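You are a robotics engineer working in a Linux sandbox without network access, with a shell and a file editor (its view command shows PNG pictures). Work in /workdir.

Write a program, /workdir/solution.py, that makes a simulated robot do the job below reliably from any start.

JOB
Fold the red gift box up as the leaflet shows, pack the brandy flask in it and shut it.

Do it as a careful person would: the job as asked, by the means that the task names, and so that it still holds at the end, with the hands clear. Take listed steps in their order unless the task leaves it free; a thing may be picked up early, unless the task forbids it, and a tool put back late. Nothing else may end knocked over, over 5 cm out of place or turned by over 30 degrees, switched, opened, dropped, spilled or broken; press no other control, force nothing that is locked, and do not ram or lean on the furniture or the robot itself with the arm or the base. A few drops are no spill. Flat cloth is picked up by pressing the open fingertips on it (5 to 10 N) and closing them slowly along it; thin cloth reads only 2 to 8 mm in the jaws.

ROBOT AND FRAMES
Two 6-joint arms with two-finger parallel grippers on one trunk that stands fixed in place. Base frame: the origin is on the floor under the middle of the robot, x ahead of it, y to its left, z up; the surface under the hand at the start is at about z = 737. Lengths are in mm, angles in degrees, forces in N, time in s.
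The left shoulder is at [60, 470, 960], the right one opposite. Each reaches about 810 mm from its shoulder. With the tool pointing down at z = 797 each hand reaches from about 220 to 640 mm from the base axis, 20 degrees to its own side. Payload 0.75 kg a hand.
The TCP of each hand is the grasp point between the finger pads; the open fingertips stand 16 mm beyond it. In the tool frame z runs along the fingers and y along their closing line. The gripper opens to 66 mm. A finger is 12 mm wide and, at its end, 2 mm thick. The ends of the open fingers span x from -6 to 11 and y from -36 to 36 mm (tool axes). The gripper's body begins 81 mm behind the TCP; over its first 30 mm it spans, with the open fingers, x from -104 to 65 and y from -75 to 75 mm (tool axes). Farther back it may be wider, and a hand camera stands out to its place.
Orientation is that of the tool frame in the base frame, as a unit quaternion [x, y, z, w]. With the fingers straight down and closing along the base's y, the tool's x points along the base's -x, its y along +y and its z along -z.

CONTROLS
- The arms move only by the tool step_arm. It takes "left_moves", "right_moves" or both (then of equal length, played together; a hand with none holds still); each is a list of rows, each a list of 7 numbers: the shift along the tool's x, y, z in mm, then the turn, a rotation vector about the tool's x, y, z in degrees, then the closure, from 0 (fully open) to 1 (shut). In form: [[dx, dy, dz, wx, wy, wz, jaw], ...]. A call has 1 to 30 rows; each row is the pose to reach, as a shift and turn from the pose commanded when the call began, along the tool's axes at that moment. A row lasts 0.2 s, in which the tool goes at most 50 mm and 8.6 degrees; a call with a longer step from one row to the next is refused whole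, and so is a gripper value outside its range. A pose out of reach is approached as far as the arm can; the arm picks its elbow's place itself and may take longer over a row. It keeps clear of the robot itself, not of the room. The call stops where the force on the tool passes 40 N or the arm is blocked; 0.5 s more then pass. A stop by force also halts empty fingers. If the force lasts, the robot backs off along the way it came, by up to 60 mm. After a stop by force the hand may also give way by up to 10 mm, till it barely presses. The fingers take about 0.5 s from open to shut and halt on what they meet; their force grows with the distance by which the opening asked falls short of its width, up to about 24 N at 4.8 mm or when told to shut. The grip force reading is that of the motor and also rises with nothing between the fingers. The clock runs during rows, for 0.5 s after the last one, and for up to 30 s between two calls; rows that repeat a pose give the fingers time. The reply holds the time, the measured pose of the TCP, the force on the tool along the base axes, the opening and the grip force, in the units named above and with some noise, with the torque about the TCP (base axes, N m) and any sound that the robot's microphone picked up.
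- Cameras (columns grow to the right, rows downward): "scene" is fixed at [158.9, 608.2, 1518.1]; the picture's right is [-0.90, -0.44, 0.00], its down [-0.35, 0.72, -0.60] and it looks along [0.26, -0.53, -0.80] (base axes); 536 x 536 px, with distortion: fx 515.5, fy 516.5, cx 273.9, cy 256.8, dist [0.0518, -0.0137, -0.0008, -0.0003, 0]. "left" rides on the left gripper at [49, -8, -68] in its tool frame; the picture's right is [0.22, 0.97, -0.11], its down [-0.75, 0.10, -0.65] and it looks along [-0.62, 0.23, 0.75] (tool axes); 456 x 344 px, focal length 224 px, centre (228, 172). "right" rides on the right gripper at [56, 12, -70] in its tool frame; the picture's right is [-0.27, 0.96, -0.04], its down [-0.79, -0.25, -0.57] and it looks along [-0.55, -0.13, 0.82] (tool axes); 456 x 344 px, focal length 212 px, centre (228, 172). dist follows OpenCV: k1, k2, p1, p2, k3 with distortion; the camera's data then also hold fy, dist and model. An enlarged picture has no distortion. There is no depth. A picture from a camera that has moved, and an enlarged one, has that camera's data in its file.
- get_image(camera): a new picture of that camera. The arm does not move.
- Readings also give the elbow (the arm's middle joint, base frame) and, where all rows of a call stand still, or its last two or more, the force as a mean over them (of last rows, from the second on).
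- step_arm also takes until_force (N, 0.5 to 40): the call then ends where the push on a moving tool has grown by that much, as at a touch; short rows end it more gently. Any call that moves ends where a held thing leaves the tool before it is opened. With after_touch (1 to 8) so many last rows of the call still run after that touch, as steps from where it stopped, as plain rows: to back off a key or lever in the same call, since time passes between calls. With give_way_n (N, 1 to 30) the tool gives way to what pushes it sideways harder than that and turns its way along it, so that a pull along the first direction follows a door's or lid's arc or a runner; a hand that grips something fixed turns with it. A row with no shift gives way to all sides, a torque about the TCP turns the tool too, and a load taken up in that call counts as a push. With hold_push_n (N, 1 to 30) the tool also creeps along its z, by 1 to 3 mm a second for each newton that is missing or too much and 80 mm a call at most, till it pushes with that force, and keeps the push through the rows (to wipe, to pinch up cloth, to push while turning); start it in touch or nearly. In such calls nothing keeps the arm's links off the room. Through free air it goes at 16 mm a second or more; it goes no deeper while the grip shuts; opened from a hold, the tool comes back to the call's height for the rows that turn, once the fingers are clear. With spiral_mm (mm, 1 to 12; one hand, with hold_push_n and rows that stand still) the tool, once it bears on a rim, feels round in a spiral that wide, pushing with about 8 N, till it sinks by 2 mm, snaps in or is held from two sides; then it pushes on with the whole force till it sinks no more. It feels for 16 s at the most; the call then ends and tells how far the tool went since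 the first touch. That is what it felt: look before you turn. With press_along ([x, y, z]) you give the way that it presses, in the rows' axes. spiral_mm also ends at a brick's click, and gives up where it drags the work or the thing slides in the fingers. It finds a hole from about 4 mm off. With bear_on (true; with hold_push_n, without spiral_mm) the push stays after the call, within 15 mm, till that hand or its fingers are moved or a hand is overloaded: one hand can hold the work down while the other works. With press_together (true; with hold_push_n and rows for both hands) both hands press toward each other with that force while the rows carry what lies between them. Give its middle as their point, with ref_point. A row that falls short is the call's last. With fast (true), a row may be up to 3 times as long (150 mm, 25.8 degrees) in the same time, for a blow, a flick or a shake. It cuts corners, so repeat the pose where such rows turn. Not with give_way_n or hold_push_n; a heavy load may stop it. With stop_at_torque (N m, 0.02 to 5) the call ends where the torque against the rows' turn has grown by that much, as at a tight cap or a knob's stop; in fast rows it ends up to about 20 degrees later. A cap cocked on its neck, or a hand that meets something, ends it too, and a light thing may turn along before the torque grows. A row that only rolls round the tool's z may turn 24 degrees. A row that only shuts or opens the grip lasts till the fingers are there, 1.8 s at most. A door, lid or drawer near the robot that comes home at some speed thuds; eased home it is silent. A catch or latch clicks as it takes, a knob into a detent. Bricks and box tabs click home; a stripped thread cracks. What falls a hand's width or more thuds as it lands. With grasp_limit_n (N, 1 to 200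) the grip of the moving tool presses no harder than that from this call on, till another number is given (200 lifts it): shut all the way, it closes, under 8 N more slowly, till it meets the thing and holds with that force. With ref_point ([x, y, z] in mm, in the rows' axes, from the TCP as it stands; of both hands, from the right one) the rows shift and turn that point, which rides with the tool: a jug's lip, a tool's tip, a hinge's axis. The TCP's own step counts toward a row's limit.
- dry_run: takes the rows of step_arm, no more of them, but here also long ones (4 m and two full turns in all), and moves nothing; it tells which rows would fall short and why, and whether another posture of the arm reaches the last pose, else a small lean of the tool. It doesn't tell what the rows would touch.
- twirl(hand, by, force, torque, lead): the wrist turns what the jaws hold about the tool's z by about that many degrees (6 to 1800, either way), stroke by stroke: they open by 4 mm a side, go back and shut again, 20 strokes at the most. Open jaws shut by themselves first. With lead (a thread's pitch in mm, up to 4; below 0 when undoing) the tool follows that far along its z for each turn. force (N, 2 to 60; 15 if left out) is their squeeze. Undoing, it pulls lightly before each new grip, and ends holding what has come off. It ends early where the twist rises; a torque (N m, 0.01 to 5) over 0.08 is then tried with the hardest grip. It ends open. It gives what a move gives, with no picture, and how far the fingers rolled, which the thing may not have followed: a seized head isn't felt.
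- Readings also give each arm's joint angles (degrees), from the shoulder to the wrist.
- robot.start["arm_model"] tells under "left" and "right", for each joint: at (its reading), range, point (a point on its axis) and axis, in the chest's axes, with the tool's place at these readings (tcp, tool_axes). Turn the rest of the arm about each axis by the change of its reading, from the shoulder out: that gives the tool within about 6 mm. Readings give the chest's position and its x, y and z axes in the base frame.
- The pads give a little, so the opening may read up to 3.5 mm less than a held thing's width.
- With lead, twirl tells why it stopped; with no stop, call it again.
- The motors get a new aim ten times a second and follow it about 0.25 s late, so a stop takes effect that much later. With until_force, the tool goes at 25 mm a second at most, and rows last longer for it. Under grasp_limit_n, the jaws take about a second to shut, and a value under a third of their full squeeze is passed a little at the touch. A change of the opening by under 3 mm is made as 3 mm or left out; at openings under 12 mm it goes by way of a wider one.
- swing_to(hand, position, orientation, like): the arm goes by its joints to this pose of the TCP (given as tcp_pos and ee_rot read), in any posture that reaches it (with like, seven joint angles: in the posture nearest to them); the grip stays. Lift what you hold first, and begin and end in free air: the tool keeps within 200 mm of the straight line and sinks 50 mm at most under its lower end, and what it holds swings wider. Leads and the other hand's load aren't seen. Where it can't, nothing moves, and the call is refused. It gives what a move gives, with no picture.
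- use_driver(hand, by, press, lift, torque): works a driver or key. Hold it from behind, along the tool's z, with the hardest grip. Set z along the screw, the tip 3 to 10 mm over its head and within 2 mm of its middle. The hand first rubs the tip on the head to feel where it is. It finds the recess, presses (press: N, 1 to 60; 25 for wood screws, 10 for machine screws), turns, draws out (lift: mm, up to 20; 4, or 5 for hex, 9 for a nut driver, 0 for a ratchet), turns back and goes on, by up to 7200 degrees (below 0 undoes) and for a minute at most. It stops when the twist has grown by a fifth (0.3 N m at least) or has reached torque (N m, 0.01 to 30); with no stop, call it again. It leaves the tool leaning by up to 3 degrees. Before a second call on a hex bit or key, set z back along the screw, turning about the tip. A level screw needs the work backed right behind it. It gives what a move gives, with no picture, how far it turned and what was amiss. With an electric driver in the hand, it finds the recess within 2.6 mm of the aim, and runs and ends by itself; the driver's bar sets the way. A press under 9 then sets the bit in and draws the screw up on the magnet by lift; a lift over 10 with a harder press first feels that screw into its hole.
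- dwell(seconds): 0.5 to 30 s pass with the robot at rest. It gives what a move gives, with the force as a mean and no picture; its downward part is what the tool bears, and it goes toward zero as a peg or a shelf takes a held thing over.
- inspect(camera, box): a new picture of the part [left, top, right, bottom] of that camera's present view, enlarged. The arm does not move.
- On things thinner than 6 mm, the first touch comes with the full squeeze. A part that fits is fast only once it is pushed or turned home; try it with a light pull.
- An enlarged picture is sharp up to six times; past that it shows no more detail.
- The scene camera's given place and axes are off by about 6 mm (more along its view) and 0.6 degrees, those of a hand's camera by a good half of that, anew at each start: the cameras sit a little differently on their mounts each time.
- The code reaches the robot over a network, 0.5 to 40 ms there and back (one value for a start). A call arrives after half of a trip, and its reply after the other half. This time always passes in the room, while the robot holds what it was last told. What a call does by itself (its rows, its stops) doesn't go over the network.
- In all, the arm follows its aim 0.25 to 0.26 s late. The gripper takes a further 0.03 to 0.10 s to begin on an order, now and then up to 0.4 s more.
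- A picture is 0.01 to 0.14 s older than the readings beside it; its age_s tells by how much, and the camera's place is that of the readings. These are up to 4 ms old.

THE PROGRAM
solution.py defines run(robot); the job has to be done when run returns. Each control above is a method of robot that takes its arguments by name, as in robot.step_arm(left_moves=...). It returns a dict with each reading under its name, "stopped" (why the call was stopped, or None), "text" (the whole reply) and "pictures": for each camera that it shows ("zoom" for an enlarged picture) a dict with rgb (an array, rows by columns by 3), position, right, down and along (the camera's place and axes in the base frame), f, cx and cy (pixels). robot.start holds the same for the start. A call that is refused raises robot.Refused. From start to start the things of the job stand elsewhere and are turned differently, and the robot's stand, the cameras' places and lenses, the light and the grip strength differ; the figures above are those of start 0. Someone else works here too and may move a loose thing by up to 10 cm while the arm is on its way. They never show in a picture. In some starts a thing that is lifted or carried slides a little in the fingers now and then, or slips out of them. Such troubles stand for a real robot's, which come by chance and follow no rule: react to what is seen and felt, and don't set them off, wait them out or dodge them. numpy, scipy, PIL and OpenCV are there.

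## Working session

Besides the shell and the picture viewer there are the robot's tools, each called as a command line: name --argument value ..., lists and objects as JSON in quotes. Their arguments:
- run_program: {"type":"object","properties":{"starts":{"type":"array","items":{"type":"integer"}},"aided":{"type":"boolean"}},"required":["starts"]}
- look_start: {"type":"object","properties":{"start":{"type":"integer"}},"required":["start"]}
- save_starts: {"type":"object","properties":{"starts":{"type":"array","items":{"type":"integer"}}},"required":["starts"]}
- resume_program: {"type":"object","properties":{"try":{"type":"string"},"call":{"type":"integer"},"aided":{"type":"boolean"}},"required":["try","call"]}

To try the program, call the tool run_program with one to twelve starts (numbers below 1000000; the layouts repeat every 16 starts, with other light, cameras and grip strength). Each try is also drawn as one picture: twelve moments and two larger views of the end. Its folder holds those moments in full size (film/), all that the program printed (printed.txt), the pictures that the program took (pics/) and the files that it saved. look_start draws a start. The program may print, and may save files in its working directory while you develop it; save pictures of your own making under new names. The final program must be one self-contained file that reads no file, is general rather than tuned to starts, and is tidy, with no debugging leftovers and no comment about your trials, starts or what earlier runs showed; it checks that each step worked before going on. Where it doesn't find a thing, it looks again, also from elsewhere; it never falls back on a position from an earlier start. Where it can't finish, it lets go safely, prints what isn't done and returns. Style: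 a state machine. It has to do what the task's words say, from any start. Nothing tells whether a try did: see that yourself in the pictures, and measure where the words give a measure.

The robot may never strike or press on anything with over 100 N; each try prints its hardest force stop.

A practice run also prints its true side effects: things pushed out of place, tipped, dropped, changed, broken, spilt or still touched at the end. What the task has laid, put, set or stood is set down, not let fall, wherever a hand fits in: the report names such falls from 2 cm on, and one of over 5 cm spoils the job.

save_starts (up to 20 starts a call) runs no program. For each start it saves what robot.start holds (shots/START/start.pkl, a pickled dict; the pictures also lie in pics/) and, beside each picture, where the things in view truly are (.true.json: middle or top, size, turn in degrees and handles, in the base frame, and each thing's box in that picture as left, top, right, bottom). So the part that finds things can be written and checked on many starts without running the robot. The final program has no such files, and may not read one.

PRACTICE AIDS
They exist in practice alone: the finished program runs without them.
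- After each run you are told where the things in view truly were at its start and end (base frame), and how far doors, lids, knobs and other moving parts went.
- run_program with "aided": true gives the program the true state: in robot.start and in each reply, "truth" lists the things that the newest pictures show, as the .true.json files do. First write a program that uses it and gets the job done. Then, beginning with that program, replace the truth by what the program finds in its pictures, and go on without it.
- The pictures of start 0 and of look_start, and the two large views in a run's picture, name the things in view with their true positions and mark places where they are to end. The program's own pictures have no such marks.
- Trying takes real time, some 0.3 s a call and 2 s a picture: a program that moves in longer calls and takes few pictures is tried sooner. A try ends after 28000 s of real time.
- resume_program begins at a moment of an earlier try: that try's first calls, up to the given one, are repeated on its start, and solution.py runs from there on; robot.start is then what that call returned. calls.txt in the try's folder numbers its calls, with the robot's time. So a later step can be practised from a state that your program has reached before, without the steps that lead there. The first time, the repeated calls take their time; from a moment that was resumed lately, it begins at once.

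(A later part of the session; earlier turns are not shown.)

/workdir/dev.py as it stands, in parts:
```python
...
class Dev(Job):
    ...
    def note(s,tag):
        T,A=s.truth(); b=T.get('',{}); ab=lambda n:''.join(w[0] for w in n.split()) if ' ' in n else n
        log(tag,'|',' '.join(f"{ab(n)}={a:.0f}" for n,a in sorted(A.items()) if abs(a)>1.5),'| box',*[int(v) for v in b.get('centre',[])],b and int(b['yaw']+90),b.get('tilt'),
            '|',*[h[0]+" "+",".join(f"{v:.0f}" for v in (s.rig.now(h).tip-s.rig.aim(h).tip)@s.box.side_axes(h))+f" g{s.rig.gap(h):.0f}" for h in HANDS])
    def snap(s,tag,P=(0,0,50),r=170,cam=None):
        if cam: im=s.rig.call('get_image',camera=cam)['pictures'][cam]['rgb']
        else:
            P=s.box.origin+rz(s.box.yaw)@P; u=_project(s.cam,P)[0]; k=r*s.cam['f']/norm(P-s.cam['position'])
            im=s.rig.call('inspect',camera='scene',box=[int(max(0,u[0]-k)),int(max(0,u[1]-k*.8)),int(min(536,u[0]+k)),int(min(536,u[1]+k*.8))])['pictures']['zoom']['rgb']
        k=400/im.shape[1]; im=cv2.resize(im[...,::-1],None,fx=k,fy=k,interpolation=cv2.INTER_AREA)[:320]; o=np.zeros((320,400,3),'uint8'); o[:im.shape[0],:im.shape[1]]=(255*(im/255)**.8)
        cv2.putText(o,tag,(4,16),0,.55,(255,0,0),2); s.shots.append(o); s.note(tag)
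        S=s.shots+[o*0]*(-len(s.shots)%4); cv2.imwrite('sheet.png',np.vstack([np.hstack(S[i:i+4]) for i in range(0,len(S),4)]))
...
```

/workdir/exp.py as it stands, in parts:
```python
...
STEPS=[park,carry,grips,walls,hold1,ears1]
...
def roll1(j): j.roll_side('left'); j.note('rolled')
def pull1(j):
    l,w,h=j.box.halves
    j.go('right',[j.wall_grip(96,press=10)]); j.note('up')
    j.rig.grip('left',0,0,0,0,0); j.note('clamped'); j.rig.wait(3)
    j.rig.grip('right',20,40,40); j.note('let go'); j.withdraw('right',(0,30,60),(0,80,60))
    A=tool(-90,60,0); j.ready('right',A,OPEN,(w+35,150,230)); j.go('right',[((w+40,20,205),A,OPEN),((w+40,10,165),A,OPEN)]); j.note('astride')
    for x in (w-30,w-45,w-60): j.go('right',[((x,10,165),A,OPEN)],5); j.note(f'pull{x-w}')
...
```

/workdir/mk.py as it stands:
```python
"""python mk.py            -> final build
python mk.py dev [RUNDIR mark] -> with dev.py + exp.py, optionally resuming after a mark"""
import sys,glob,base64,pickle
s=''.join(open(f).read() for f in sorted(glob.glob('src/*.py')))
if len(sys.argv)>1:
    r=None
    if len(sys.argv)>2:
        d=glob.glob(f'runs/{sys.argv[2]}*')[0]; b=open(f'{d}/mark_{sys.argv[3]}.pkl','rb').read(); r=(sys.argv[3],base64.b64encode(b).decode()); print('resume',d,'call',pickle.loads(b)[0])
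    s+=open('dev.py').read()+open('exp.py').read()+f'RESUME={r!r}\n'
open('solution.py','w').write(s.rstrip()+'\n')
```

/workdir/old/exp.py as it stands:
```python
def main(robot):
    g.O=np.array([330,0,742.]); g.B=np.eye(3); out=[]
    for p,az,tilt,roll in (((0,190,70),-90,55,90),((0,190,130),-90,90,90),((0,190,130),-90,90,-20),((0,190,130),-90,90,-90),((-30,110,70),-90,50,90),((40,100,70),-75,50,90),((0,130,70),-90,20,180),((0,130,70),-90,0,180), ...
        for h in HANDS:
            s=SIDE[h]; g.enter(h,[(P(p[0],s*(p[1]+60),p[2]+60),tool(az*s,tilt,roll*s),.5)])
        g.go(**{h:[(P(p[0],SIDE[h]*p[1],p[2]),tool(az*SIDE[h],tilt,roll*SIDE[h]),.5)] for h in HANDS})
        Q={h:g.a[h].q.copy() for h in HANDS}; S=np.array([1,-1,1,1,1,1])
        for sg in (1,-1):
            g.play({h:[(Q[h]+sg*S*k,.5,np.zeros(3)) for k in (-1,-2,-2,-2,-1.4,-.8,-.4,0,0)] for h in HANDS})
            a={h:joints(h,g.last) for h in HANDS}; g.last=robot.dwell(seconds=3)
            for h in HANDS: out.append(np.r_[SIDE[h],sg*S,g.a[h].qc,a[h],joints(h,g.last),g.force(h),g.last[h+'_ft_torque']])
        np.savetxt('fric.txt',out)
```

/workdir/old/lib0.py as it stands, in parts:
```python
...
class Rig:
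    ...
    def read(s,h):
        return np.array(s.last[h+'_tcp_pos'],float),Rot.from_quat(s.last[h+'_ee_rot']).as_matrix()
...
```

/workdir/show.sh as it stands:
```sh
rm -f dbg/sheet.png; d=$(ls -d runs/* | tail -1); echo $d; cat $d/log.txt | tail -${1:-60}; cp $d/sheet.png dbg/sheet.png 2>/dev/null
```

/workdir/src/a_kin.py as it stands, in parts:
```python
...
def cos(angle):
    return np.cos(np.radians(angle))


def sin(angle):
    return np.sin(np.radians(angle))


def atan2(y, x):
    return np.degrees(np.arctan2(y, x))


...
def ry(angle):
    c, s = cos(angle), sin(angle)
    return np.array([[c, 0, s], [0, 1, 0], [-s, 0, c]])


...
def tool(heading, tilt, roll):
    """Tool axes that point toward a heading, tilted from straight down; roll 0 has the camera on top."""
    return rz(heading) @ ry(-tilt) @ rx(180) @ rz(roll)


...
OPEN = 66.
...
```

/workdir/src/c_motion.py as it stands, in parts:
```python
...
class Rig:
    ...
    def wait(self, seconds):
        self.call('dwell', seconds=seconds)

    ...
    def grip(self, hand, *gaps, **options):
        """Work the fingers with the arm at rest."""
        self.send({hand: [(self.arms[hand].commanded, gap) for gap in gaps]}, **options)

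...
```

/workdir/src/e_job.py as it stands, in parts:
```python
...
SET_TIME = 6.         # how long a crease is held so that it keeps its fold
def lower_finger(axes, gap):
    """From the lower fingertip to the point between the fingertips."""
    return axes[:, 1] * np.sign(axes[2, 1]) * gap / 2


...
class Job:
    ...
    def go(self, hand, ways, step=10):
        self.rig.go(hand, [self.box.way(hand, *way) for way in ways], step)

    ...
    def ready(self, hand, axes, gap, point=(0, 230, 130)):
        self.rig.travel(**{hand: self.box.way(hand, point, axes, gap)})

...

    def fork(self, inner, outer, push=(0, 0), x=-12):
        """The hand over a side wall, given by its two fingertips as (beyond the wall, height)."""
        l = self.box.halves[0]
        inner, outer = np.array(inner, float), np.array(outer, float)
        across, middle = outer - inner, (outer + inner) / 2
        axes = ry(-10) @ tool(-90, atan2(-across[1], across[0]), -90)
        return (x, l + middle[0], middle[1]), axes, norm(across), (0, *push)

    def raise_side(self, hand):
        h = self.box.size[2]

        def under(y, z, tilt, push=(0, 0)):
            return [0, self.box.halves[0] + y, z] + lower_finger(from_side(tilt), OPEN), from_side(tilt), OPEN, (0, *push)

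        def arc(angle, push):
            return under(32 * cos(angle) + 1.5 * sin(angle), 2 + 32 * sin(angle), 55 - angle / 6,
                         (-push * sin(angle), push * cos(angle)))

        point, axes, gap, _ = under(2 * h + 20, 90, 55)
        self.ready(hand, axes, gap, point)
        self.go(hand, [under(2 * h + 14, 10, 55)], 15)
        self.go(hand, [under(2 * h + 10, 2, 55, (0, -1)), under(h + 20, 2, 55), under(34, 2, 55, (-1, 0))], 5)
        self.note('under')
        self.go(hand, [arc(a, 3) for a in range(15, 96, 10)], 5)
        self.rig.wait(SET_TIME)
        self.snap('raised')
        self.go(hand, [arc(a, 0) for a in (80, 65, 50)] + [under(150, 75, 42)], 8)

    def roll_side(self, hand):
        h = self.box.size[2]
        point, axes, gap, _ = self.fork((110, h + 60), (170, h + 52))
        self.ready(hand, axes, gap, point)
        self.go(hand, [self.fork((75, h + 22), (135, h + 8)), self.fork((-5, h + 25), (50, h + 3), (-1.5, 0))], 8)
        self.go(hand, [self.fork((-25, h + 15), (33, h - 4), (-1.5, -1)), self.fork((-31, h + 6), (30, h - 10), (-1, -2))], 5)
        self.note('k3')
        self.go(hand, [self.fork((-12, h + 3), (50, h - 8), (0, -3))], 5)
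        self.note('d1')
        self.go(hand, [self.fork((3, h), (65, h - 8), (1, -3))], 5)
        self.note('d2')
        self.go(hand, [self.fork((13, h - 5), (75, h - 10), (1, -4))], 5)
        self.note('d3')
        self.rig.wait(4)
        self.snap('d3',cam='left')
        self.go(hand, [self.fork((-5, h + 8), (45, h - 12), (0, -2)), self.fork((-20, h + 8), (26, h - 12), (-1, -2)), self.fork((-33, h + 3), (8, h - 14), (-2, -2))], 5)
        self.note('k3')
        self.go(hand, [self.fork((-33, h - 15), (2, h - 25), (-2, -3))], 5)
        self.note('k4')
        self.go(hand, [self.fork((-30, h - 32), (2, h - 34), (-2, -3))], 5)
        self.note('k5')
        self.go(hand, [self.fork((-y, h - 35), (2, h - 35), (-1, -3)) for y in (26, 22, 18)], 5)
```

View /workdir/dbg/a.png

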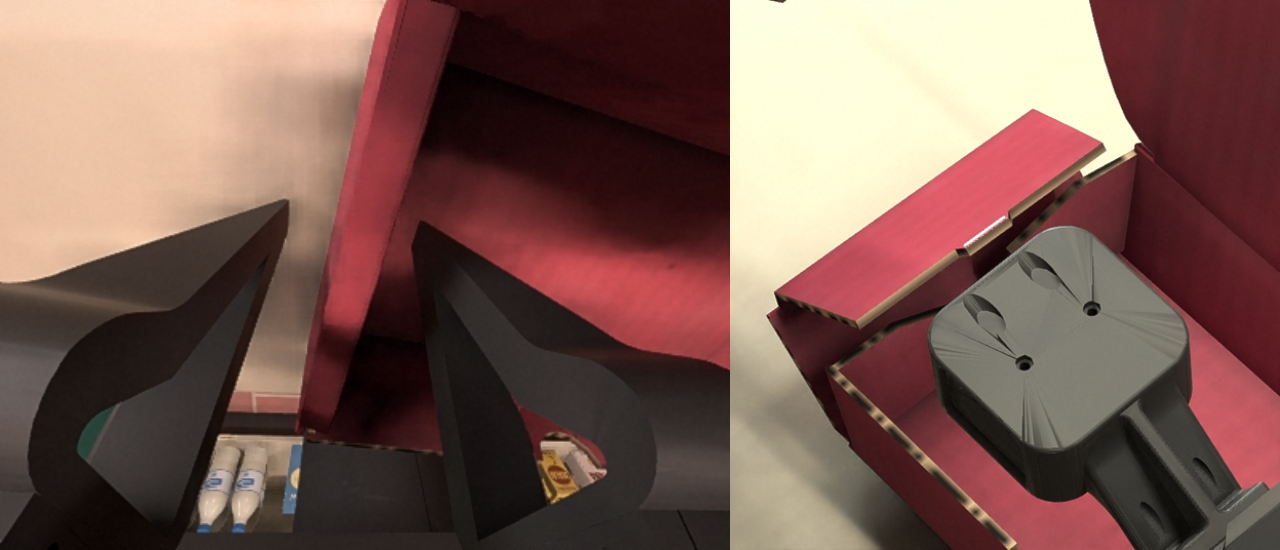

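```bash
cd /workdir
python - <<'E'
s=open('src/e_job.py').read()
a=s.index("        self.note('k3')")
s=s[:a]+'''        self.note('k3')

        def over(angle, press, outward=0.):
            y, z = h * cos(angle) - 18 - 10 * sin(angle), h * sin(angle) + 13 - 7 * sin(angle)
            return self.fork((y, z), (y + 64, z - 4), (outward, -press))

        for a in (70, 50, 35, 20, 10, 2):
            self.go(hand, [over(a, 3 + (70 - a) / 15, 1.5 * sin(a))], 5)
            self.note(f'd{a}')
        self.rig.wait(4)
        self.snap('d3',cam='left')
        self.go(hand, [self.fork((18, 25), (78, 8))], 5)
        self.note('u1')
        self.go(hand, [self.fork((5, 38), (60, 16), (-1, 0))], 5)
        self.note('u2')
        self.go(hand, [self.fork((-12, h + 5), (36, h - 15), (-2, 0))], 5)
        self.note('u3')
        self.go(hand, [self.fork((-30, h + 3), (8, h - 13), (-2, -2))], 5)
        self.note('k3')
        self.go(hand, [self.fork((-33, h - 15), (4, h - 25), (-2, -3))], 5)
        self.note('k4')
        self.go(hand, [self.fork((-33, h - 32), (4, h - 34), (-2, -3))], 5)
        self.note('k5')
'''
open('src/e_job.py','w').write(s)
s=open('exp.py').read()
s=s[:s.index('def pull1')]+'''def knead(j):
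    l,w,h=j.box.halves
    j.rig.grip('left',30,24,18,12,12); j.note('12'); j.rig.wait(2); j.note('2s')
    j.rig.grip('left',0,0,0); j.note('shut'); j.go('left',[j.fork((-3.01,h-35),(-3,h-35),(0,-3))]); j.note('centred')
    j.rig.grip('left',12,12,12,30,30,30); j.snap('open',cam='left')
STEPS+=[raise1,roll1,knead]
'''
open('exp.py','w').write(s)
E
python mk.py dev 029 raise1 && python fake.py
```

```text
resume runs/029_start1 call 89
k3 ; d70 ; d50 ; d35 ; d20 ; d10 ; d2 ; d3 ; u1 ; u2 ; u3 ; k3 ; k4 ; k5 ; rolled ; #roll1 ; 12 ; 2s ; shut ; centred ; open ; #knead ; 
```

resume_program --try "029_start1" --call 89 --aided true

```text
start 1: the program ran to its end; ended at 281 s after 12 calls; force stops 1, the hardest at 40 N; side effects: gift box front is still touched; gift box left inner is still touched; picture: runs/038_start1/film.png
truly, at the start (base frame, mm): red gift box middle [386.0, -28.0, 744.0], turned -104.0 degrees; brandy flask middle [417.0, -240.0, 755.0], turned -163.0 degrees; red gift box inside top [390.0, -29.0, 745.0], turned -104.0 degrees; red gift box left front ear middle [345.0, 97.0, 744.0], turned to -0.0 degrees (shut 90.0, open 0.0); red gift box left outer wall middle [414.0, 85.0, 744.0], turned to -0.0 degrees (shut 90.0, open 0.0); red gift box left wall top middle [420.0, 110.0, 744.0], turned to 0.0 degrees (shut 90.0, open 0.0); red gift box left inner wall middle [426.0, 134.0, 744.0], turned to 0.0 degrees (shut 90.0, open 0.0); red gift box front wall middle [317.0, -11.0, 744.0], turned to 0.0 degrees (shut 90.0, open 0.0); red gift box left back ear middle [481.0, 63.0, 744.0], turned to 0.0 degrees (shut 90.0, open 0.0); red gift box back wall middle [456.0, -46.0, 744.0], turned to -0.0 degrees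 (shut 90.0, open 0.0); red gift box left lid wing middle [548.0, 33.0, 744.0], turned to 0.0 degrees (shut 90.0, open 0.0); red gift box right inner wall middle [346.0, -191.0, 744.0], turned to 0.0 degrees (shut 90.0, open 0.0); red gift box right front ear middle [291.0, -120.0, 744.0], turned to -0.0 degrees (shut 90.0, open 0.0); red gift box right back ear middle [427.0, -154.0, 744.0], turned to 0.0 degrees (shut 90.0, open 0.0); red gift box right wall top middle [352.0, -167.0, 744.0], turned to 0.0 degrees (shut 90.0, open 0.0); red gift box right outer wall middle [358.0, -142.0, 744.0], turned to -0.0 degrees (shut 90.0, open 0.0)
truly, at the end (base frame, mm): red gift box middle [346.0, -10.0, 744.0], turned -90.0 degrees; brandy flask middle [501.0, -333.0, 755.0], turned -162.0 degrees; red gift box inside top [350.0, -10.0, 745.0], turned -90.0 degrees; red gift box left wall top middle [347.0, 94.0, 789.0], turned to 75.5 degrees (shut 90.0, open 0.0); red gift box left outer wall middle [347.0, 91.0, 765.0], turned to 72.9 degrees (shut 90.0, open 0.0); red gift box left inner wall middle [346.0, 70.0, 790.0], turned to 32.6 degrees (shut 90.0, open 0.0); red gift box left front ear middle [317.0, 77.0, 766.0], turned to 100.7 degrees (shut 90.0, open 0.0); red gift box front wall middle [296.0, -10.0, 766.0], turned to 86.5 degrees (shut 90.0, open 0.0); red gift box right front ear middle [296.0, -122.0, 765.0], turned to 1.3 degrees (shut 90.0, open 0.0); red gift box left back ear middle [379.0, 82.0, 769.0], turned to 86.9 degrees (shut 90.0, open 0.0); red gift box right outer wall middle [346.0, -127.0, 744.0], turned to 0.5 degrees (shut 90.0, open 0.0); red gift box left lid wing middle [413.0, 88.0, 835.0], turned to 0.0 degrees (shut 90.0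, open 0.0); red gift box right wall top middle [346.0, -153.0, 744.0], turned to 1.2 degrees (shut 90.0, open 0.0); red gift box back wall middle [400.0, -10.0, 766.0], turned to 78.9 degrees (shut 90.0, open 0.0); red gift box right back ear middle [399.0, -122.0, 765.0], turned to -1.4 degrees (shut 90.0, open 0.0); red gift box right inner wall middle [345.0, -177.0, 749.0], turned to 10.3 degrees (shut 90.0, open 0.0)
truly, parts that move: red gift box left front ear turns from 90 (shut) to 0 (open) degrees: -0 at the start, -0 to 110.5 on the way, 100.7 at the end; red gift box left outer wall turns from 90 (shut) to 0 (open) degrees: -0 at the start, -0 to 91.4 on the way, 72.9 at the end; red gift box left wall top turns from 90 (shut) to 0 (open) degrees: 0 at the start, 0 to 79.1 on the way, 75.5 at the end; red gift box left inner wall turns from 90 (shut) to 0 (open) degrees: 0 at the start, 0 to 37.4 on the way, 32.6 at the end; red gift box front wall turns from 90 (shut) to 0 (open) degrees: 0 at the start, 0 to 86.5 on the way, 86.5 at the end; red gift box left back ear turns from 90 (shut) to 0 (open) degrees: 0 at the start, 0 to 100.6 on the way, 86.9 at the end; red gift box back wall turns from 90 (shut) to 0 (open) degrees: -0 at the start, -0 to 78.9 on the way, 78.9 at the end; red gift box left lid wing turns from 90 (shut) to 0 (open) degrees: 0 at the start, 0 to 0 on the way, 0 at the end
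```

```bash
cd /workdir && sh show.sh 30
```

```text
runs/038_start1
k3 | back=74 front=86 lbe=101 lfe=110 li=25 lo=91 lt=63 ri=10 | box 346 -10 744 0 0 | l 0,-0,1 g61 r 4,-3,11 g3
d70 | back=75 front=86 lbe=85 lfe=101 li=22 lo=78 lt=76 ri=10 | box 346 -10 744 0 0 | l 0,-1,3 g65 r 4,-3,11 g3
d50 | back=75 front=86 lbe=83 lfe=101 li=22 lo=71 lt=79 ri=10 | box 346 -10 744 0 0 | l 1,-7,9 g65 r 4,-3,11 g3
d35 | back=76 front=86 lbe=83 lfe=101 li=23 lo=70 lt=79 ri=10 | box 346 -10 744 0 0 | l 1,-16,15 g65 r 4,-3,11 g3
d20 | back=76 front=86 lbe=83 lfe=101 li=32 lo=71 lt=74 ri=10 | box 346 -10 744 0 0 | l 1,-25,22 g65 r 4,-3,11 g3
d10 | back=76 front=86 lbe=85 lfe=101 li=36 lo=72 lt=71 ri=10 | box 346 -10 744 0 0 | l 2,-29,28 g65 r 5,-3,11 g3
d2 | back=76 front=86 lbe=89 lfe=101 li=37 lo=74 lt=71 ri=10 | box 346 -10 744 0 0 | l 2,-33,33 g65 r 5,-3,11 g3
d3 | back=78 front=86 lbe=86 lfe=101 li=37 lo=73 lt=72 ri=10 | box 346 -10 744 0 0 | l 2,-32,33 g65 r 4,-3,11 g3
  TEXT 101 ['stops so far: 1, the hardest at 40 N', 'stopped in row 2 (left hand): the force on the tool passed its limit at 40 N (the readings are from after the stop); the commanded pose is now the measured one']
ds.items()}, options)
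  File "solution.py", line 404, in step
    self.recover(stop, any(self.arms[hand].loaded for hand in commands))
    ~~~~~~~~~~~~^^^^^^^^^^^^^^^^^^^^^^^^^^^^^^^^^^^^^^^^^^^^^^^^^^^^^^^^
  File "solution.py", line 418, in recover
    raise Trouble(f'a move ended early: {stop}')
<run_path>.Trouble: a move ended early: stopped in row 2 (left hand): the force on the tool passed its limit at 40 N (the readings are from after the stop); the commanded pose is now the measured one
```

```bash
cd /workdir && python - <<'E'
s=open('src/e_job.py').read()
a=s.index("    def raise_side")
s=s[:a]+'''    def raise_side(self, hand):
        """Stand the side flap up, then fold it like a knee so that the crease at the wall's top keeps a deep set."""
        l, _, h = self.box.halves

        def at(y, z, push=(0, 0), gap=0.):
            axes = tool(-90 + 10 * (1 - gap / OPEN), 55, 90)
            return [-18, l + y, z] + lower_finger(axes, gap), axes, gap, (0, *push)

        def arc(angle):
            return at(32 * cos(angle) + 1.5 * sin(angle), 2 + 32 * sin(angle), (-3 * sin(angle), 3 * cos(angle)), OPEN)

        def edge(y, z, push):
            return at(y * h - 17, z * h - 2, push)

        point, axes, gap, _ = at(2 * h + 20, 90, gap=OPEN)
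        self.ready(hand, axes, gap, point)
        self.go(hand, [at(2 * h + 14, 10, gap=OPEN)], 15)
        self.go(hand, [at(2 * h + 10, 2, (0, -1), OPEN), at(h + 20, 2, gap=OPEN), at(34, 2, (-1, 0), OPEN)]
                + [arc(a) for a in (15, 30, 45, 60)], 5)
        self.note('under')
        self.go(hand, [at(18, h + 5, (-2, 0), 33), at(0, h + 28, (-2, 0))], 5)
        self.note('up')
        self.go(hand, [at(-30, h + 22, (-2, -1)), at(-h, h + 14, (-1, -2)), edge(-1.04, 1.3, (-1, -2))], 5)
        self.snap('over',(0,90,50),110)
        for e in ((-.45,1.38,(0,-2.5)),(0,1.33,(1,-4)),(.33,1,(1,-5)),(.27,.78,(1.5,-5))):
            self.go(hand, [edge(*e)], 5)
            self.note(f'e{e[0]}')
        self.rig.wait(SET_TIME)
        self.snap('knee',(0,90,50),110)
        self.go(hand, [edge(.2, 1.3, (0, 0)), at(0, 2 * h + 20), at(100, 2 * h + 30)], 8)
        self.note('off')

    def roll_side(self, hand):
        h = self.box.size[2]
        point, axes, gap, _ = self.fork((90, h + 70), (150, h + 62))
        self.ready(hand, axes, gap, point)
        self.go(hand, [self.fork((60, h + 12), (120, h - 2)), self.fork((0, h + 16), (55, h - 4), (-1.5, 0))], 8)
        self.note('k1')
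        self.go(hand, [self.fork((-20, h + 10), (26, h - 8), (-1.5, -1)), self.fork((-32, h + 3), (8, h - 13), (-2, -2))], 5)
        self.note('k3')
        self.go(hand, [self.fork((-33, h - 15), (4, h - 25), (-2, -3))], 5)
        self.note('k4')
        self.go(hand, [self.fork((-33, h - 32), (4, h - 34), (-2, -3))], 5)
        self.note('k5')
'''
open('src/e_job.py','w').write(s)
E
python mk.py dev 028 ears1 && python fake.py
```

```text
resume runs/028_start1 call 82
under ; up ; over ; e-0.45 ; e0 ; e0.33 ; e0.27 ; knee ; off ; back off ; #raise1 ; k1 ; k3 ; k4 ; k5 ; rolled ; #roll1 ; 12 ; 2s ; shut ; centred ; open ; #knead ; 
```

resume_program --try "028_start1" --call 82 --aided true

```text
start 1: the program ran to its end; ended at 247 s after 5 calls; force stops 1, the hardest at 40 N; side effects: gift box front is still touched; gift box left roll is still touched; gift box left inner is still touched; picture: runs/039_start1/film.png
truly, at the start (base frame, mm): red gift box middle [386.0, -28.0, 744.0], turned -104.0 degrees; brandy flask middle [417.0, -240.0, 755.0], turned -163.0 degrees; red gift box inside top [390.0, -29.0, 745.0], turned -104.0 degrees; red gift box left front ear middle [345.0, 97.0, 744.0], turned to -0.0 degrees (shut 90.0, open 0.0); red gift box left outer wall middle [414.0, 85.0, 744.0], turned to -0.0 degrees (shut 90.0, open 0.0); red gift box left wall top middle [420.0, 110.0, 744.0], turned to 0.0 degrees (shut 90.0, open 0.0); red gift box left inner wall middle [426.0, 134.0, 744.0], turned to 0.0 degrees (shut 90.0, open 0.0); red gift box front wall middle [317.0, -11.0, 744.0], turned to 0.0 degrees (shut 90.0, open 0.0); red gift box left back ear middle [481.0, 63.0, 744.0], turned to 0.0 degrees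 (shut 90.0, open 0.0); red gift box back wall middle [456.0, -46.0, 744.0], turned to -0.0 degrees (shut 90.0, open 0.0); red gift box left lid wing middle [548.0, 33.0, 744.0], turned to 0.0 degrees (shut 90.0, open 0.0); red gift box right inner wall middle [346.0, -191.0, 744.0], turned to 0.0 degrees (shut 90.0, open 0.0); red gift box right front ear middle [291.0, -120.0, 744.0], turned to -0.0 degrees (shut 90.0, open 0.0); red gift box right back ear middle [427.0, -154.0, 744.0], turned to 0.0 degrees (shut 90.0, open 0.0); red gift box right wall top middle [352.0, -167.0, 744.0], turned to 0.0 degrees (shut 90.0, open 0.0); red gift box right outer wall middle [358.0, -142.0, 744.0], turned to -0.0 degrees (shut 90.0, open 0.0)
truly, at the end (base frame, mm): red gift box middle [366.0, -35.0, 744.0], turned -97.0 degrees; brandy flask middle [501.0, -333.0, 755.0], turned -162.0 degrees; red gift box inside top [370.0, -35.0, 745.0], turned -97.0 degrees; red gift box left inner wall middle [379.0, 76.0, 808.0], turned to -49.9 degrees (shut 90.0, open 0.0); red gift box left wall top middle [377.0, 58.0, 792.0], turned to -6.8 degrees (shut 90.0, open 0.0); red gift box left outer wall middle [377.0, 58.0, 766.0], turned to 91.7 degrees (shut 90.0, open 0.0); red gift box left front ear middle [343.0, 47.0, 766.0], turned to 124.3 degrees (shut 90.0, open 0.0); red gift box front wall middle [316.0, -29.0, 766.0], turned to 87.6 degrees (shut 90.0, open 0.0); red gift box right front ear middle [304.0, -140.0, 765.0], turned to 1.3 degrees (shut 90.0, open 0.0); red gift box left back ear middle [411.0, 49.0, 770.0], turned to 94.9 degrees (shut 90.0, open 0.0); red gift box right outer wall middle [352.0, -151.0, 744.0], turned to 0.8 degrees (shut 90.0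, open 0.0); red gift box left lid wing middle [452.0, 54.0, 834.0], turned to 0.0 degrees (shut 90.0, open 0.0); red gift box back wall middle [421.0, -41.0, 766.0], turned to 74.0 degrees (shut 90.0, open 0.0); red gift box right back ear middle [408.0, -152.0, 764.0], turned to -1.4 degrees (shut 90.0, open 0.0); red gift box right lid wing middle [428.0, -141.0, 834.0], turned to 1.0 degrees (shut 90.0, open 0.0); red gift box lid middle [440.0, -44.0, 833.0], turned to 0.5 degrees (shut 90.0, open 0.0)
truly, parts that move: red gift box left front ear turns from 90 (shut) to 0 (open) degrees: -0 at the start, -0 to 124.3 on the way, 124.3 at the end; red gift box left outer wall turns from 90 (shut) to 0 (open) degrees: -0 at the start, -0 to 91.7 on the way, 91.7 at the end; red gift box left wall top turns from 90 (shut) to 0 (open) degrees: 0 at the start, -12.4 to 1.3 on the way, -6.8 at the end; red gift box left inner wall turns from 90 (shut) to 0 (open) degrees: 0 at the start, -49.9 to 9.6 on the way, -49.9 at the end; red gift box front wall turns from 90 (shut) to 0 (open) degrees: 0 at the start, 0 to 88.1 on the way, 87.6 at the end; red gift box left back ear turns from 90 (shut) to 0 (open) degrees: 0 at the start, 0 to 94.9 on the way, 94.9 at the end; red gift box back wall turns from 90 (shut) to 0 (open) degrees: -0 at the start, -0 to 74.2 on the way, 74 at the end; red gift box left lid wing turns from 90 (shut) to 0 (open) degrees: 0 at the start, 0 to 0 on the way, 0 at the end
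```

```bash
cd /workdir && sh show.sh 30
```

```text
runs/039_start1
under | back=74 front=87 lbe=89 lfe=101 li=10 lo=62 | box 345 -9 744 0 0 | l -2,-1,-0 g66 r 4,-4,11 g3
up | back=74 front=88 lbe=89 lfe=101 li=-32 lo=89 lt=-12 | box 344 -9 747 1 2 | l -6,4,-10 g7 r 4,-3,12 g3
  TEXT 87 ['stops so far: 1, the hardest at 40 N', 'stopped in row 14 (left hand): the force on the tool passed its limit at 40 N (the readings are from after the stop); the commanded pose is now the measured one']
s.items()}, options)
  File "solution.py", line 404, in step
    self.recover(stop, any(self.arms[hand].loaded for hand in commands))
    ~~~~~~~~~~~~^^^^^^^^^^^^^^^^^^^^^^^^^^^^^^^^^^^^^^^^^^^^^^^^^^^^^^^^
  File "solution.py", line 418, in recover
    raise Trouble(f'a move ended early: {stop}')
<run_path>.Trouble: a move ended early: stopped in row 14 (left hand): the force on the tool passed its limit at 40 N (the readings are from after the stop); the commanded pose is now the measured one
```

View /workdir/dbg/sheet.png

```text
The path /workdir/dbg/sheet.png does not exist. Please provide a valid path.
```

```bash
cd /workdir && python - <<'E'
s=open('src/e_job.py').read()
s=s.replace('''        def at(y, z, push=(0, 0), gap=0.):
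            axes = tool(-90 + 10 * (1 - gap / OPEN), 55, 90)''','''        def at(y, z, push=(0, 0), gap=OPEN):
            axes = tool(-90 + min(10, z / 3), 55, 90)''').replace(", gap=OPEN)]",")]").replace("90, gap=OPEN)","90)").replace("2, gap=OPEN)","2)").replace("(0, -1), OPEN)","(0, -1))").replace("(-1, 0), OPEN)","(-1, 0))").replace("3 * cos(angle)), OPEN)","3 * cos(angle)))").replace("(-2, 0), 33)","(-2, 0))").replace("z * h - 2, push)","z * h - 2, push, 40)")
open('src/e_job.py','w').write(s)
E
python mk.py dev 028 ears1 && python fake.py
```

```text
resume runs/028_start1 call 82
under ; up ; over ; e-0.45 ; e0 ; e0.33 ; e0.27 ; knee ; off ; back off ; #raise1 ; k1 ; k3 ; k4 ; k5 ; rolled ; #roll1 ; 12 ; 2s ; shut ; centred ; open ; #knead ; 
```

resume_program --try "028_start1" --call 82 --aided true

```text
start 1: the program ran to its end; ended at 291 s after 24 calls; force stops 0; side effects: gift box front is still touched; gift box left front ear is still touched; gift box left inner is still touched; picture: runs/040_start1/film.png
truly, at the start (base frame, mm): red gift box middle [386.0, -28.0, 744.0], turned -104.0 degrees; brandy flask middle [417.0, -240.0, 755.0], turned -163.0 degrees; red gift box inside top [390.0, -29.0, 745.0], turned -104.0 degrees; red gift box left front ear middle [345.0, 97.0, 744.0], turned to -0.0 degrees (shut 90.0, open 0.0); red gift box left outer wall middle [414.0, 85.0, 744.0], turned to -0.0 degrees (shut 90.0, open 0.0); red gift box left wall top middle [420.0, 110.0, 744.0], turned to 0.0 degrees (shut 90.0, open 0.0); red gift box left inner wall middle [426.0, 134.0, 744.0], turned to 0.0 degrees (shut 90.0, open 0.0); red gift box front wall middle [317.0, -11.0, 744.0], turned to 0.0 degrees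 (shut 90.0, open 0.0); red gift box left back ear middle [481.0, 63.0, 744.0], turned to 0.0 degrees (shut 90.0, open 0.0); red gift box back wall middle [456.0, -46.0, 744.0], turned to -0.0 degrees (shut 90.0, open 0.0); red gift box left lid wing middle [548.0, 33.0, 744.0], turned to 0.0 degrees (shut 90.0, open 0.0); red gift box right inner wall middle [346.0, -191.0, 744.0], turned to 0.0 degrees (shut 90.0, open 0.0); red gift box right front ear middle [291.0, -120.0, 744.0], turned to -0.0 degrees (shut 90.0, open 0.0); red gift box right back ear middle [427.0, -154.0, 744.0], turned to 0.0 degrees (shut 90.0, open 0.0); red gift box right wall top middle [352.0, -167.0, 744.0], turned to 0.0 degrees (shut 90.0, open 0.0); red gift box right outer wall middle [358.0, -142.0, 744.0], turned to -0.0 degrees (shut 90.0, open 0.0)
truly, at the end (base frame, mm): red gift box middle [346.0, -12.0, 744.0], turned -90.0 degrees; brandy flask middle [501.0, -333.0, 755.0], turned -162.0 degrees; red gift box inside top [350.0, -12.0, 745.0], turned -90.0 degrees; red gift box left front ear middle [305.0, 60.0, 765.0], turned to 155.5 degrees (shut 90.0, open 0.0); red gift box left outer wall middle [347.0, 104.0, 749.0], turned to 12.5 degrees (shut 90.0, open 0.0); red gift box left wall top middle [347.0, 126.0, 757.0], turned to 79.3 degrees (shut 90.0, open 0.0); red gift box left inner wall middle [347.0, 125.0, 782.0], turned to -0.1 degrees (shut 90.0, open 0.0); red gift box front wall middle [296.0, -11.0, 766.0], turned to 87.0 degrees (shut 90.0, open 0.0); red gift box left back ear middle [381.0, 79.0, 770.0], turned to 89.7 degrees (shut 90.0, open 0.0); red gift box right front ear middle [295.0, -123.0, 765.0], turned to 1.3 degrees (shut 90.0,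 open 0.0); red gift box right outer wall middle [345.0, -129.0, 744.0], turned to 0.5 degrees (shut 90.0, open 0.0); red gift box left lid wing middle [420.0, 86.0, 834.0], turned to 0.0 degrees (shut 90.0, open 0.0); red gift box back wall middle [401.0, -12.0, 766.0], turned to 74.8 degrees (shut 90.0, open 0.0); red gift box right back ear middle [400.0, -124.0, 764.0], turned to -1.4 degrees (shut 90.0, open 0.0); red gift box right lid wing middle [418.0, -111.0, 834.0], turned to 1.0 degrees (shut 90.0, open 0.0); red gift box lid middle [419.0, -12.0, 833.0], turned to 0.5 degrees (shut 90.0, open 0.0)
truly, parts that move: red gift box left front ear turns from 90 (shut) to 0 (open) degrees: -0 at the start, -0 to 155.6 on the way, 155.5 at the end; red gift box left outer wall turns from 90 (shut) to 0 (open) degrees: -0 at the start, -0 to 91.3 on the way, 12.5 at the end; red gift box left wall top turns from 90 (shut) to 0 (open) degrees: 0 at the start, 0 to 157.2 on the way, 79.3 at the end; red gift box left inner wall turns from 90 (shut) to 0 (open) degrees: 0 at the start, -7.5 to 21.2 on the way, -0.1 at the end; red gift box front wall turns from 90 (shut) to 0 (open) degrees: 0 at the start, 0 to 87.1 on the way, 87 at the end; red gift box left back ear turns from 90 (shut) to 0 (open) degrees: 0 at the start, 0 to 129.4 on the way, 89.7 at the end; red gift box back wall turns from 90 (shut) to 0 (open) degrees: -0 at the start, -0 to 78.7 on the way, 74.8 at the end; red gift box left lid wing turns from 90 (shut) to 0 (open) degrees: 0 at the start, 0 to 0 on the way, 0 at the end
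```

```bash
cd /workdir && sh show.sh 30
```

```text
runs/040_start1
under | back=74 front=87 lbe=89 lfe=101 li=10 lo=64 | box 345 -9 744 1 0 | l -2,-1,0 g66 r 4,-4,11 g3
up | back=74 front=87 lbe=90 lfe=101 li=11 lo=90 lt=3 | box 344 -9 744 1 0 | l -4,-2,0 g66 r 4,-4,11 g3
over | back=74 front=87 lbe=100 lfe=108 li=21 lo=91 lt=60 | box 344 -9 744 1 0 | l -1,2,-1 g40 r 4,-4,11 g3
e-0.45 | back=74 front=87 lbe=89 lfe=101 li=21 lo=61 lt=80 | box 344 -9 744 1 0 | l -2,0,-2 g39 r 4,-4,11 g3
e0 | back=74 front=87 lbe=89 lfe=101 li=21 lo=29 lt=96 | box 344 -9 744 1 0 | l -2,4,-6 g39 r 4,-4,11 g3
e0.33 | back=74 front=87 lbe=89 lfe=101 li=21 lt=113 | box 344 -9 744 1 0 | l -2,2,-5 g39 r 4,-4,11 g3
e0.27 | back=74 front=87 lbe=89 lfe=101 li=21 lt=126 | box 344 -9 744 1 0 | l -2,-0,-3 g39 r 4,-4,11 g3
knee | back=74 front=87 lbe=89 lfe=101 li=21 lt=126 | box 344 -9 744 1 0 | l -2,-0,-3 g39 r 4,-4,11 g3
off | back=74 front=87 lbe=89 lfe=101 li=10 lo=20 lt=74 | box 344 -9 744 1 0 | l 1,1,1 g66 r 4,-4,11 g3
back off | back=74 front=87 lbe=89 lfe=101 li=10 lo=20 lt=74 | box 344 -9 744 1 0 | l 1,1,1 g66 r 4,-4,11 g3
MARK raise1 95
k1 | back=74 front=87 lbe=89 lfe=101 li=11 lo=43 lt=91 | box 344 -9 744 1 0 | l -1,-3,1 g58 r 4,-4,11 g3
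k3 | back=79 front=87 lbe=129 lfe=138 li=-8 lo=49 lt=122 | box 346 -12 744 0 0 | l 3,0,10 g43 r 4,-2,11 g3
k4 | back=75 front=87 lbe=120 lfe=141 li=9 lo=19 lt=152 | box 346 -12 744 0 0 | l -2,-2,0 g38 r 4,-2,11 g3
k5 | back=75 front=87 lbe=120 lfe=153 li=11 lo=16 lt=157 | box 346 -12 744 0 0 | l -1,-6,4 g38 r 4,-2,11 g3
rolled | back=75 front=87 lbe=120 lfe=153 li=11 lo=16 lt=157 | box 346 -12 744 0 0 | l -1,-6,4 g38 r 4,-2,11 g3
MARK roll1 100
12 | back=75 front=87 lbe=106 lfe=154 li=6 lo=14 lt=147 | box 346 -12 744 0 0 | l -2,-6,3 g12 r 4,-2,11 g3
2s | back=75 front=87 lbe=106 lfe=154 li=6 lo=14 lt=147 | box 346 -12 744 0 0 | l -2,-6,3 g12 r 4,-2,11 g3
shut | back=75 front=87 lbe=90 lfe=156 lo=14 lt=87 | box 346 -12 744 0 0 | l -3,-6,2 g0 r 4,-2,11 g3
centred | back=75 front=87 lbe=90 lfe=144 lo=14 lt=87 | box 346 -12 744 0 0 | l 0,2,-1 g0 r 4,-2,11 g3
open | back=75 front=87 lbe=90 lfe=156 lo=12 lt=79 | box 346 -12 744 0 0 | l 0,3,-1 g30 r 4,-2,11 g3
MARK knead 106
```

View /workdir/dbg/sheet.png

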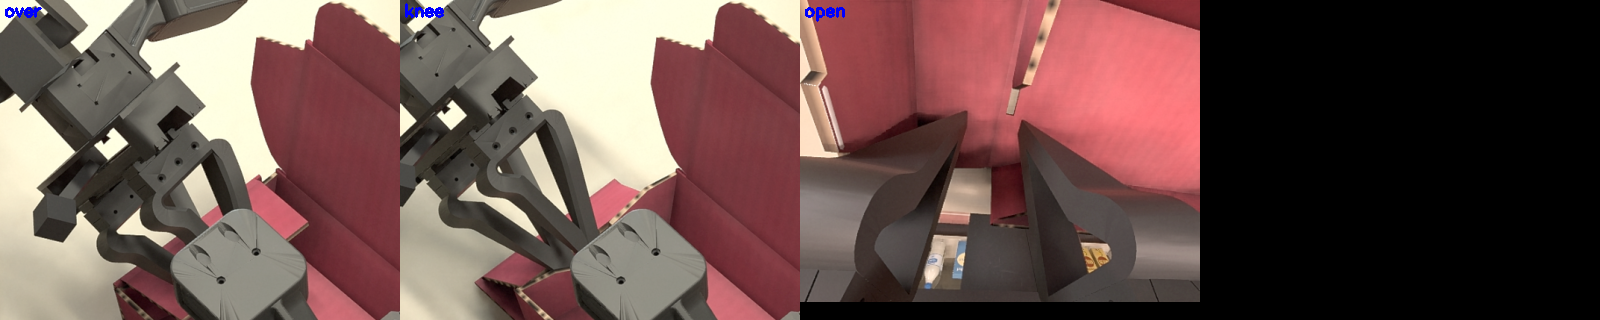

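```bash
cd /workdir
python - <<'E'
s=open('src/e_job.py').read()
a=s.index("        self.note('under')"); b=s.index("        self.note('k3')")
s=s[:a]+'''        self.go(hand, [at(18, h + 5, (-2, 0)), at(0, h + 28, (-2, 0)), at(-30, h + 22, (-2, -1)), at(-h, h + 14, (-1, -2)),
                       edge(-1.04, 1.3, (-1, -2)), edge(-.45, 1.38, (0, -2.5)), edge(0, 1.33, (.5, -3)),
                       edge(.33, 1, (1, -4)), edge(.27, .78, (1.5, -5))], 5)
        self.rig.wait(SET_TIME)
        self.note('knee')
        self.go(hand, [edge(.4, 1.2, (0, 0)), at(h + 25, h + 22), at(h + 25, 10), at(h + 10, 3), at(34, 3)], 8)
        self.go(hand, [arc(a) for a in (15, 30, 45, 60, 75, 90)], 5)
        self.rig.wait(SET_TIME)
        self.note('raised')
        self.go(hand, [at(20, 26), at(50, 20), at(100, 60)], 8)

    def roll_side(self, hand):
        h = self.box.size[2]
        point, axes, gap, _ = self.fork((90, h + 70), (150, h + 62))
        self.ready(hand, axes, gap, point)
        self.go(hand, [self.fork((45, h + 14), (105, h - 2)), self.fork((3, h + 13), (55, h - 6), (-1.5, 0))], 8)
        self.note('k1')
        self.go(hand, [self.fork((-16, h + 11), (30, h - 7), (-1.5, -1)), self.fork((-31, h + 4), (8, h - 12), (-2, -2))], 5)
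'''+s[b:]
open('src/e_job.py','w').write(s)
E
python mk.py dev 028 ears1 && python fake.py
```

```text
resume runs/028_start1 call 82
knee ; raised ; back off ; #raise1 ; k1 ; k3 ; k4 ; k5 ; rolled ; #roll1 ; 12 ; 2s ; shut ; centred ; open ; #knead ; 
```

resume_program --try "028_start1" --call 82 --aided true

```text
start 1: the program ran to its end; ended at 295 s after 16 calls; force stops 1, the hardest at 40 N; side effects: gift box front is still touched; gift box left side is still touched; gift box left inner is still touched; picture: runs/041_start1/film.png
truly, at the start (base frame, mm): red gift box middle [386.0, -28.0, 744.0], turned -104.0 degrees; brandy flask middle [417.0, -240.0, 755.0], turned -163.0 degrees; red gift box inside top [390.0, -29.0, 745.0], turned -104.0 degrees; red gift box left front ear middle [345.0, 97.0, 744.0], turned to -0.0 degrees (shut 90.0, open 0.0); red gift box left outer wall middle [414.0, 85.0, 744.0], turned to -0.0 degrees (shut 90.0, open 0.0); red gift box left wall top middle [420.0, 110.0, 744.0], turned to 0.0 degrees (shut 90.0, open 0.0); red gift box left inner wall middle [426.0, 134.0, 744.0], turned to 0.0 degrees (shut 90.0, open 0.0); red gift box front wall middle [317.0, -11.0, 744.0], turned to 0.0 degrees (shut 90.0, open 0.0); red gift box left back ear middle [481.0, 63.0, 744.0], turned to 0.0 degrees (shut 90.0, open 0.0); red gift box back wall middle [456.0, -46.0, 744.0], turned to -0.0 degrees (shut 90.0, open 0.0); red gift box left lid wing middle [548.0, 33.0, 744.0], turned to 0.0 degrees (shut 90.0, open 0.0); red gift box right inner wall middle [346.0, -191.0, 744.0], turned to 0.0 degrees (shut 90.0, open 0.0); red gift box right front ear middle [291.0, -120.0, 744.0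], turned to -0.0 degrees (shut 90.0, open 0.0); red gift box right back ear middle [427.0, -154.0, 744.0], turned to 0.0 degrees (shut 90.0, open 0.0); red gift box right wall top middle [352.0, -167.0, 744.0], turned to 0.0 degrees (shut 90.0, open 0.0); red gift box right outer wall middle [358.0, -142.0, 744.0], turned to -0.0 degrees (shut 90.0, open 0.0)
truly, at the end (base frame, mm): red gift box middle [348.0, -13.0, 744.0], turned -91.0 degrees; brandy flask middle [501.0, -333.0, 755.0], turned -162.0 degrees; red gift box inside top [352.0, -13.0, 745.0], turned -91.0 degrees; red gift box left inner wall middle [349.0, 53.0, 785.0], turned to 64.2 degrees (shut 90.0, open 0.0); red gift box left wall top middle [349.0, 76.0, 791.0], turned to 45.1 degrees (shut 90.0, open 0.0); red gift box left outer wall middle [349.0, 80.0, 766.0], turned to 93.3 degrees (shut 90.0, open 0.0); red gift box left front ear middle [302.0, 57.0, 765.0], turned to 168.4 degrees (shut 90.0, open 0.0); red gift box front wall middle [297.0, -13.0, 766.0], turned to 86.1 degrees (shut 90.0, open 0.0); red gift box left back ear middle [385.0, 65.0, 768.0], turned to 125.4 degrees (shut 90.0, open 0.0); red gift box right front ear middle [297.0, -125.0, 765.0], turned to 1.3 degrees (shut 90.0, open 0.0); red gift box right outer wall middle [347.0, -130.0, 744.0], turned to 0.5 degrees (shut 90.0, open 0.0); red gift box left lid wing middle [415.0, 84.0, 836.0], turned to 0.0 degrees (shut 90.0, open 0.0); red gift box back wall middle [401.0, -14.0, 766.0], turned to 79.4 degrees (shut 90.0, open 0.0); red gift box lid middle [414.0, -14.0, 835.0], turned to 0.5 degrees (shut 90.0, open 0.0); red gift box right back ear middle [400.0, -126.0, 765.0], turned to -1.4 degrees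 (shut 90.0, open 0.0); red gift box right lid wing middle [412.0, -113.0, 836.0], turned to 1.0 degrees (shut 90.0, open 0.0)
truly, parts that move: red gift box left front ear turns from 90 (shut) to 0 (open) degrees: -0 at the start, -0 to 168.4 on the way, 168.4 at the end; red gift box left outer wall turns from 90 (shut) to 0 (open) degrees: -0 at the start, -0 to 93.4 on the way, 93.3 at the end; red gift box left wall top turns from 90 (shut) to 0 (open) degrees: 0 at the start, 0 to 123.1 on the way, 45.1 at the end; red gift box left inner wall turns from 90 (shut) to 0 (open) degrees: 0 at the start, 0 to 64.2 on the way, 64.2 at the end; red gift box front wall turns from 90 (shut) to 0 (open) degrees: 0 at the start, 0 to 86.7 on the way, 86.1 at the end; red gift box left back ear turns from 90 (shut) to 0 (open) degrees: 0 at the start, 0 to 133.7 on the way, 125.4 at the end; red gift box back wall turns from 90 (shut) to 0 (open) degrees: -0 at the start, -0 to 81.6 on the way, 79.4 at the end; red gift box left lid wing turns from 90 (shut) to 0 (open) degrees: 0 at the start, 0 to 0 on the way, 0 at the end
```

```bash
cd /workdir && sh show.sh 30
```

```text
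runs/041_start1
knee | back=74 front=87 lbe=89 lfe=101 li=22 lt=123 | box 345 -9 744 0 0 | l -1,1,-2 g39 r 4,-4,11 g3
raised | back=74 front=87 lbe=101 lfe=108 li=8 lo=91 lt=62 | box 345 -9 744 0 0 | l -2,0,-1 g66 r 4,-3,11 g3
back off | back=74 front=87 lbe=89 lfe=101 li=8 lo=41 lt=63 | box 345 -10 744 0 0 | l 0,1,-1 g66 r 4,-3,11 g3
MARK raise1 92
k1 | back=74 front=87 lbe=89 lfe=101 li=8 lo=62 lt=75 | box 345 -10 744 0 0 | l -1,-3,2 g55 r 4,-3,11 g3
k3 | back=77 front=87 lbe=116 lfe=101 li=11 lo=85 lt=82 | box 345 -10 744 0 0 | l -2,-2,2 g44 r 4,-3,11 g3
k4 | back=82 front=86 lbe=134 lfe=168 li=29 lo=93 lt=70 | box 345 -10 744 0 0 | l -2,-5,13 g40 r 4,-3,11 g3
  TEXT 98 ['stops so far: 1, the hardest at 40 N', 'stopped in row 3 (left hand): the force on the tool passed its limit at 40 N (the readings are from after the stop); the commanded pose is now the measured one']
ds.items()}, options)
  File "solution.py", line 404, in step
    self.recover(stop, any(self.arms[hand].loaded for hand in commands))
    ~~~~~~~~~~~~^^^^^^^^^^^^^^^^^^^^^^^^^^^^^^^^^^^^^^^^^^^^^^^^^^^^^^^^
  File "solution.py", line 418, in recover
    raise Trouble(f'a move ended early: {stop}')
<run_path>.Trouble: a move ended early: stopped in row 3 (left hand): the force on the tool passed its limit at 40 N (the readings are from after the stop); the commanded pose is now the measured one
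```

```bash
cd /workdir
python - <<'E'
s=open('src/e_job.py').read()
a=s.index("        self.go(hand, [edge(.4, 1.2")
s=s[:a]+'''        self.go(hand, [edge(.2, 1.3, (0, 0)), at(0, 2 * h), at(h + 45, 2 * h - 10), at(h + 45, 10), at(h + 20, 3), at(34, 3)], 8)
        self.go(hand, [arc(a) for a in (15, 30, 45, 60)] + [at(10, h - 12, (-2.5, .5)), at(3, h - 10, (-2.5, 0))], 5)
        self.note('raised')

    def roll_side(self, hand):
        h = self.box.size[2]
        self.go(hand, [self.fork((-49, h + 30), (3, h - 10), (-2.5, 0)), self.fork((-35, h + 12), (3, h - 10), (-2, 0))], 5)
        self.note('k2')
        self.go(hand, [self.fork((-33, h + 2), (5, h - 14), (0, -2))], 5)
        self.snap('k3',(0,90,90),150)
        self.go(hand, [self.fork((-33, h - 15), (5, h - 25), (1, -3))], 5)
        self.note('k4')
        self.go(hand, [self.fork((-30, h - 32), (5, h - 34), (1, -3))], 5)
        self.snap('k5',(0,90,90),150)
'''
s=s.replace("        axes = ry(-10) @ tool(-90, atan2(-across[1], across[0]), -90)","        tilt = atan2(-across[1], across[0])\n        axes = ry(-20 + .45 * tilt) @ tool(-90, tilt, 90)").replace("push=(0, 0), x=-12","push=(0, 0), x=-10")
open('src/e_job.py','w').write(s)
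E
python mk.py dev 028 ears1 && python fake.py
```

```text
resume runs/028_start1 call 82
knee ; raised ; back off ; #raise1 ; k2 ; k3 ; k4 ; k5 ; rolled ; #roll1 ; 12 ; 2s ; shut ; centred ; open ; #knead ; 
```

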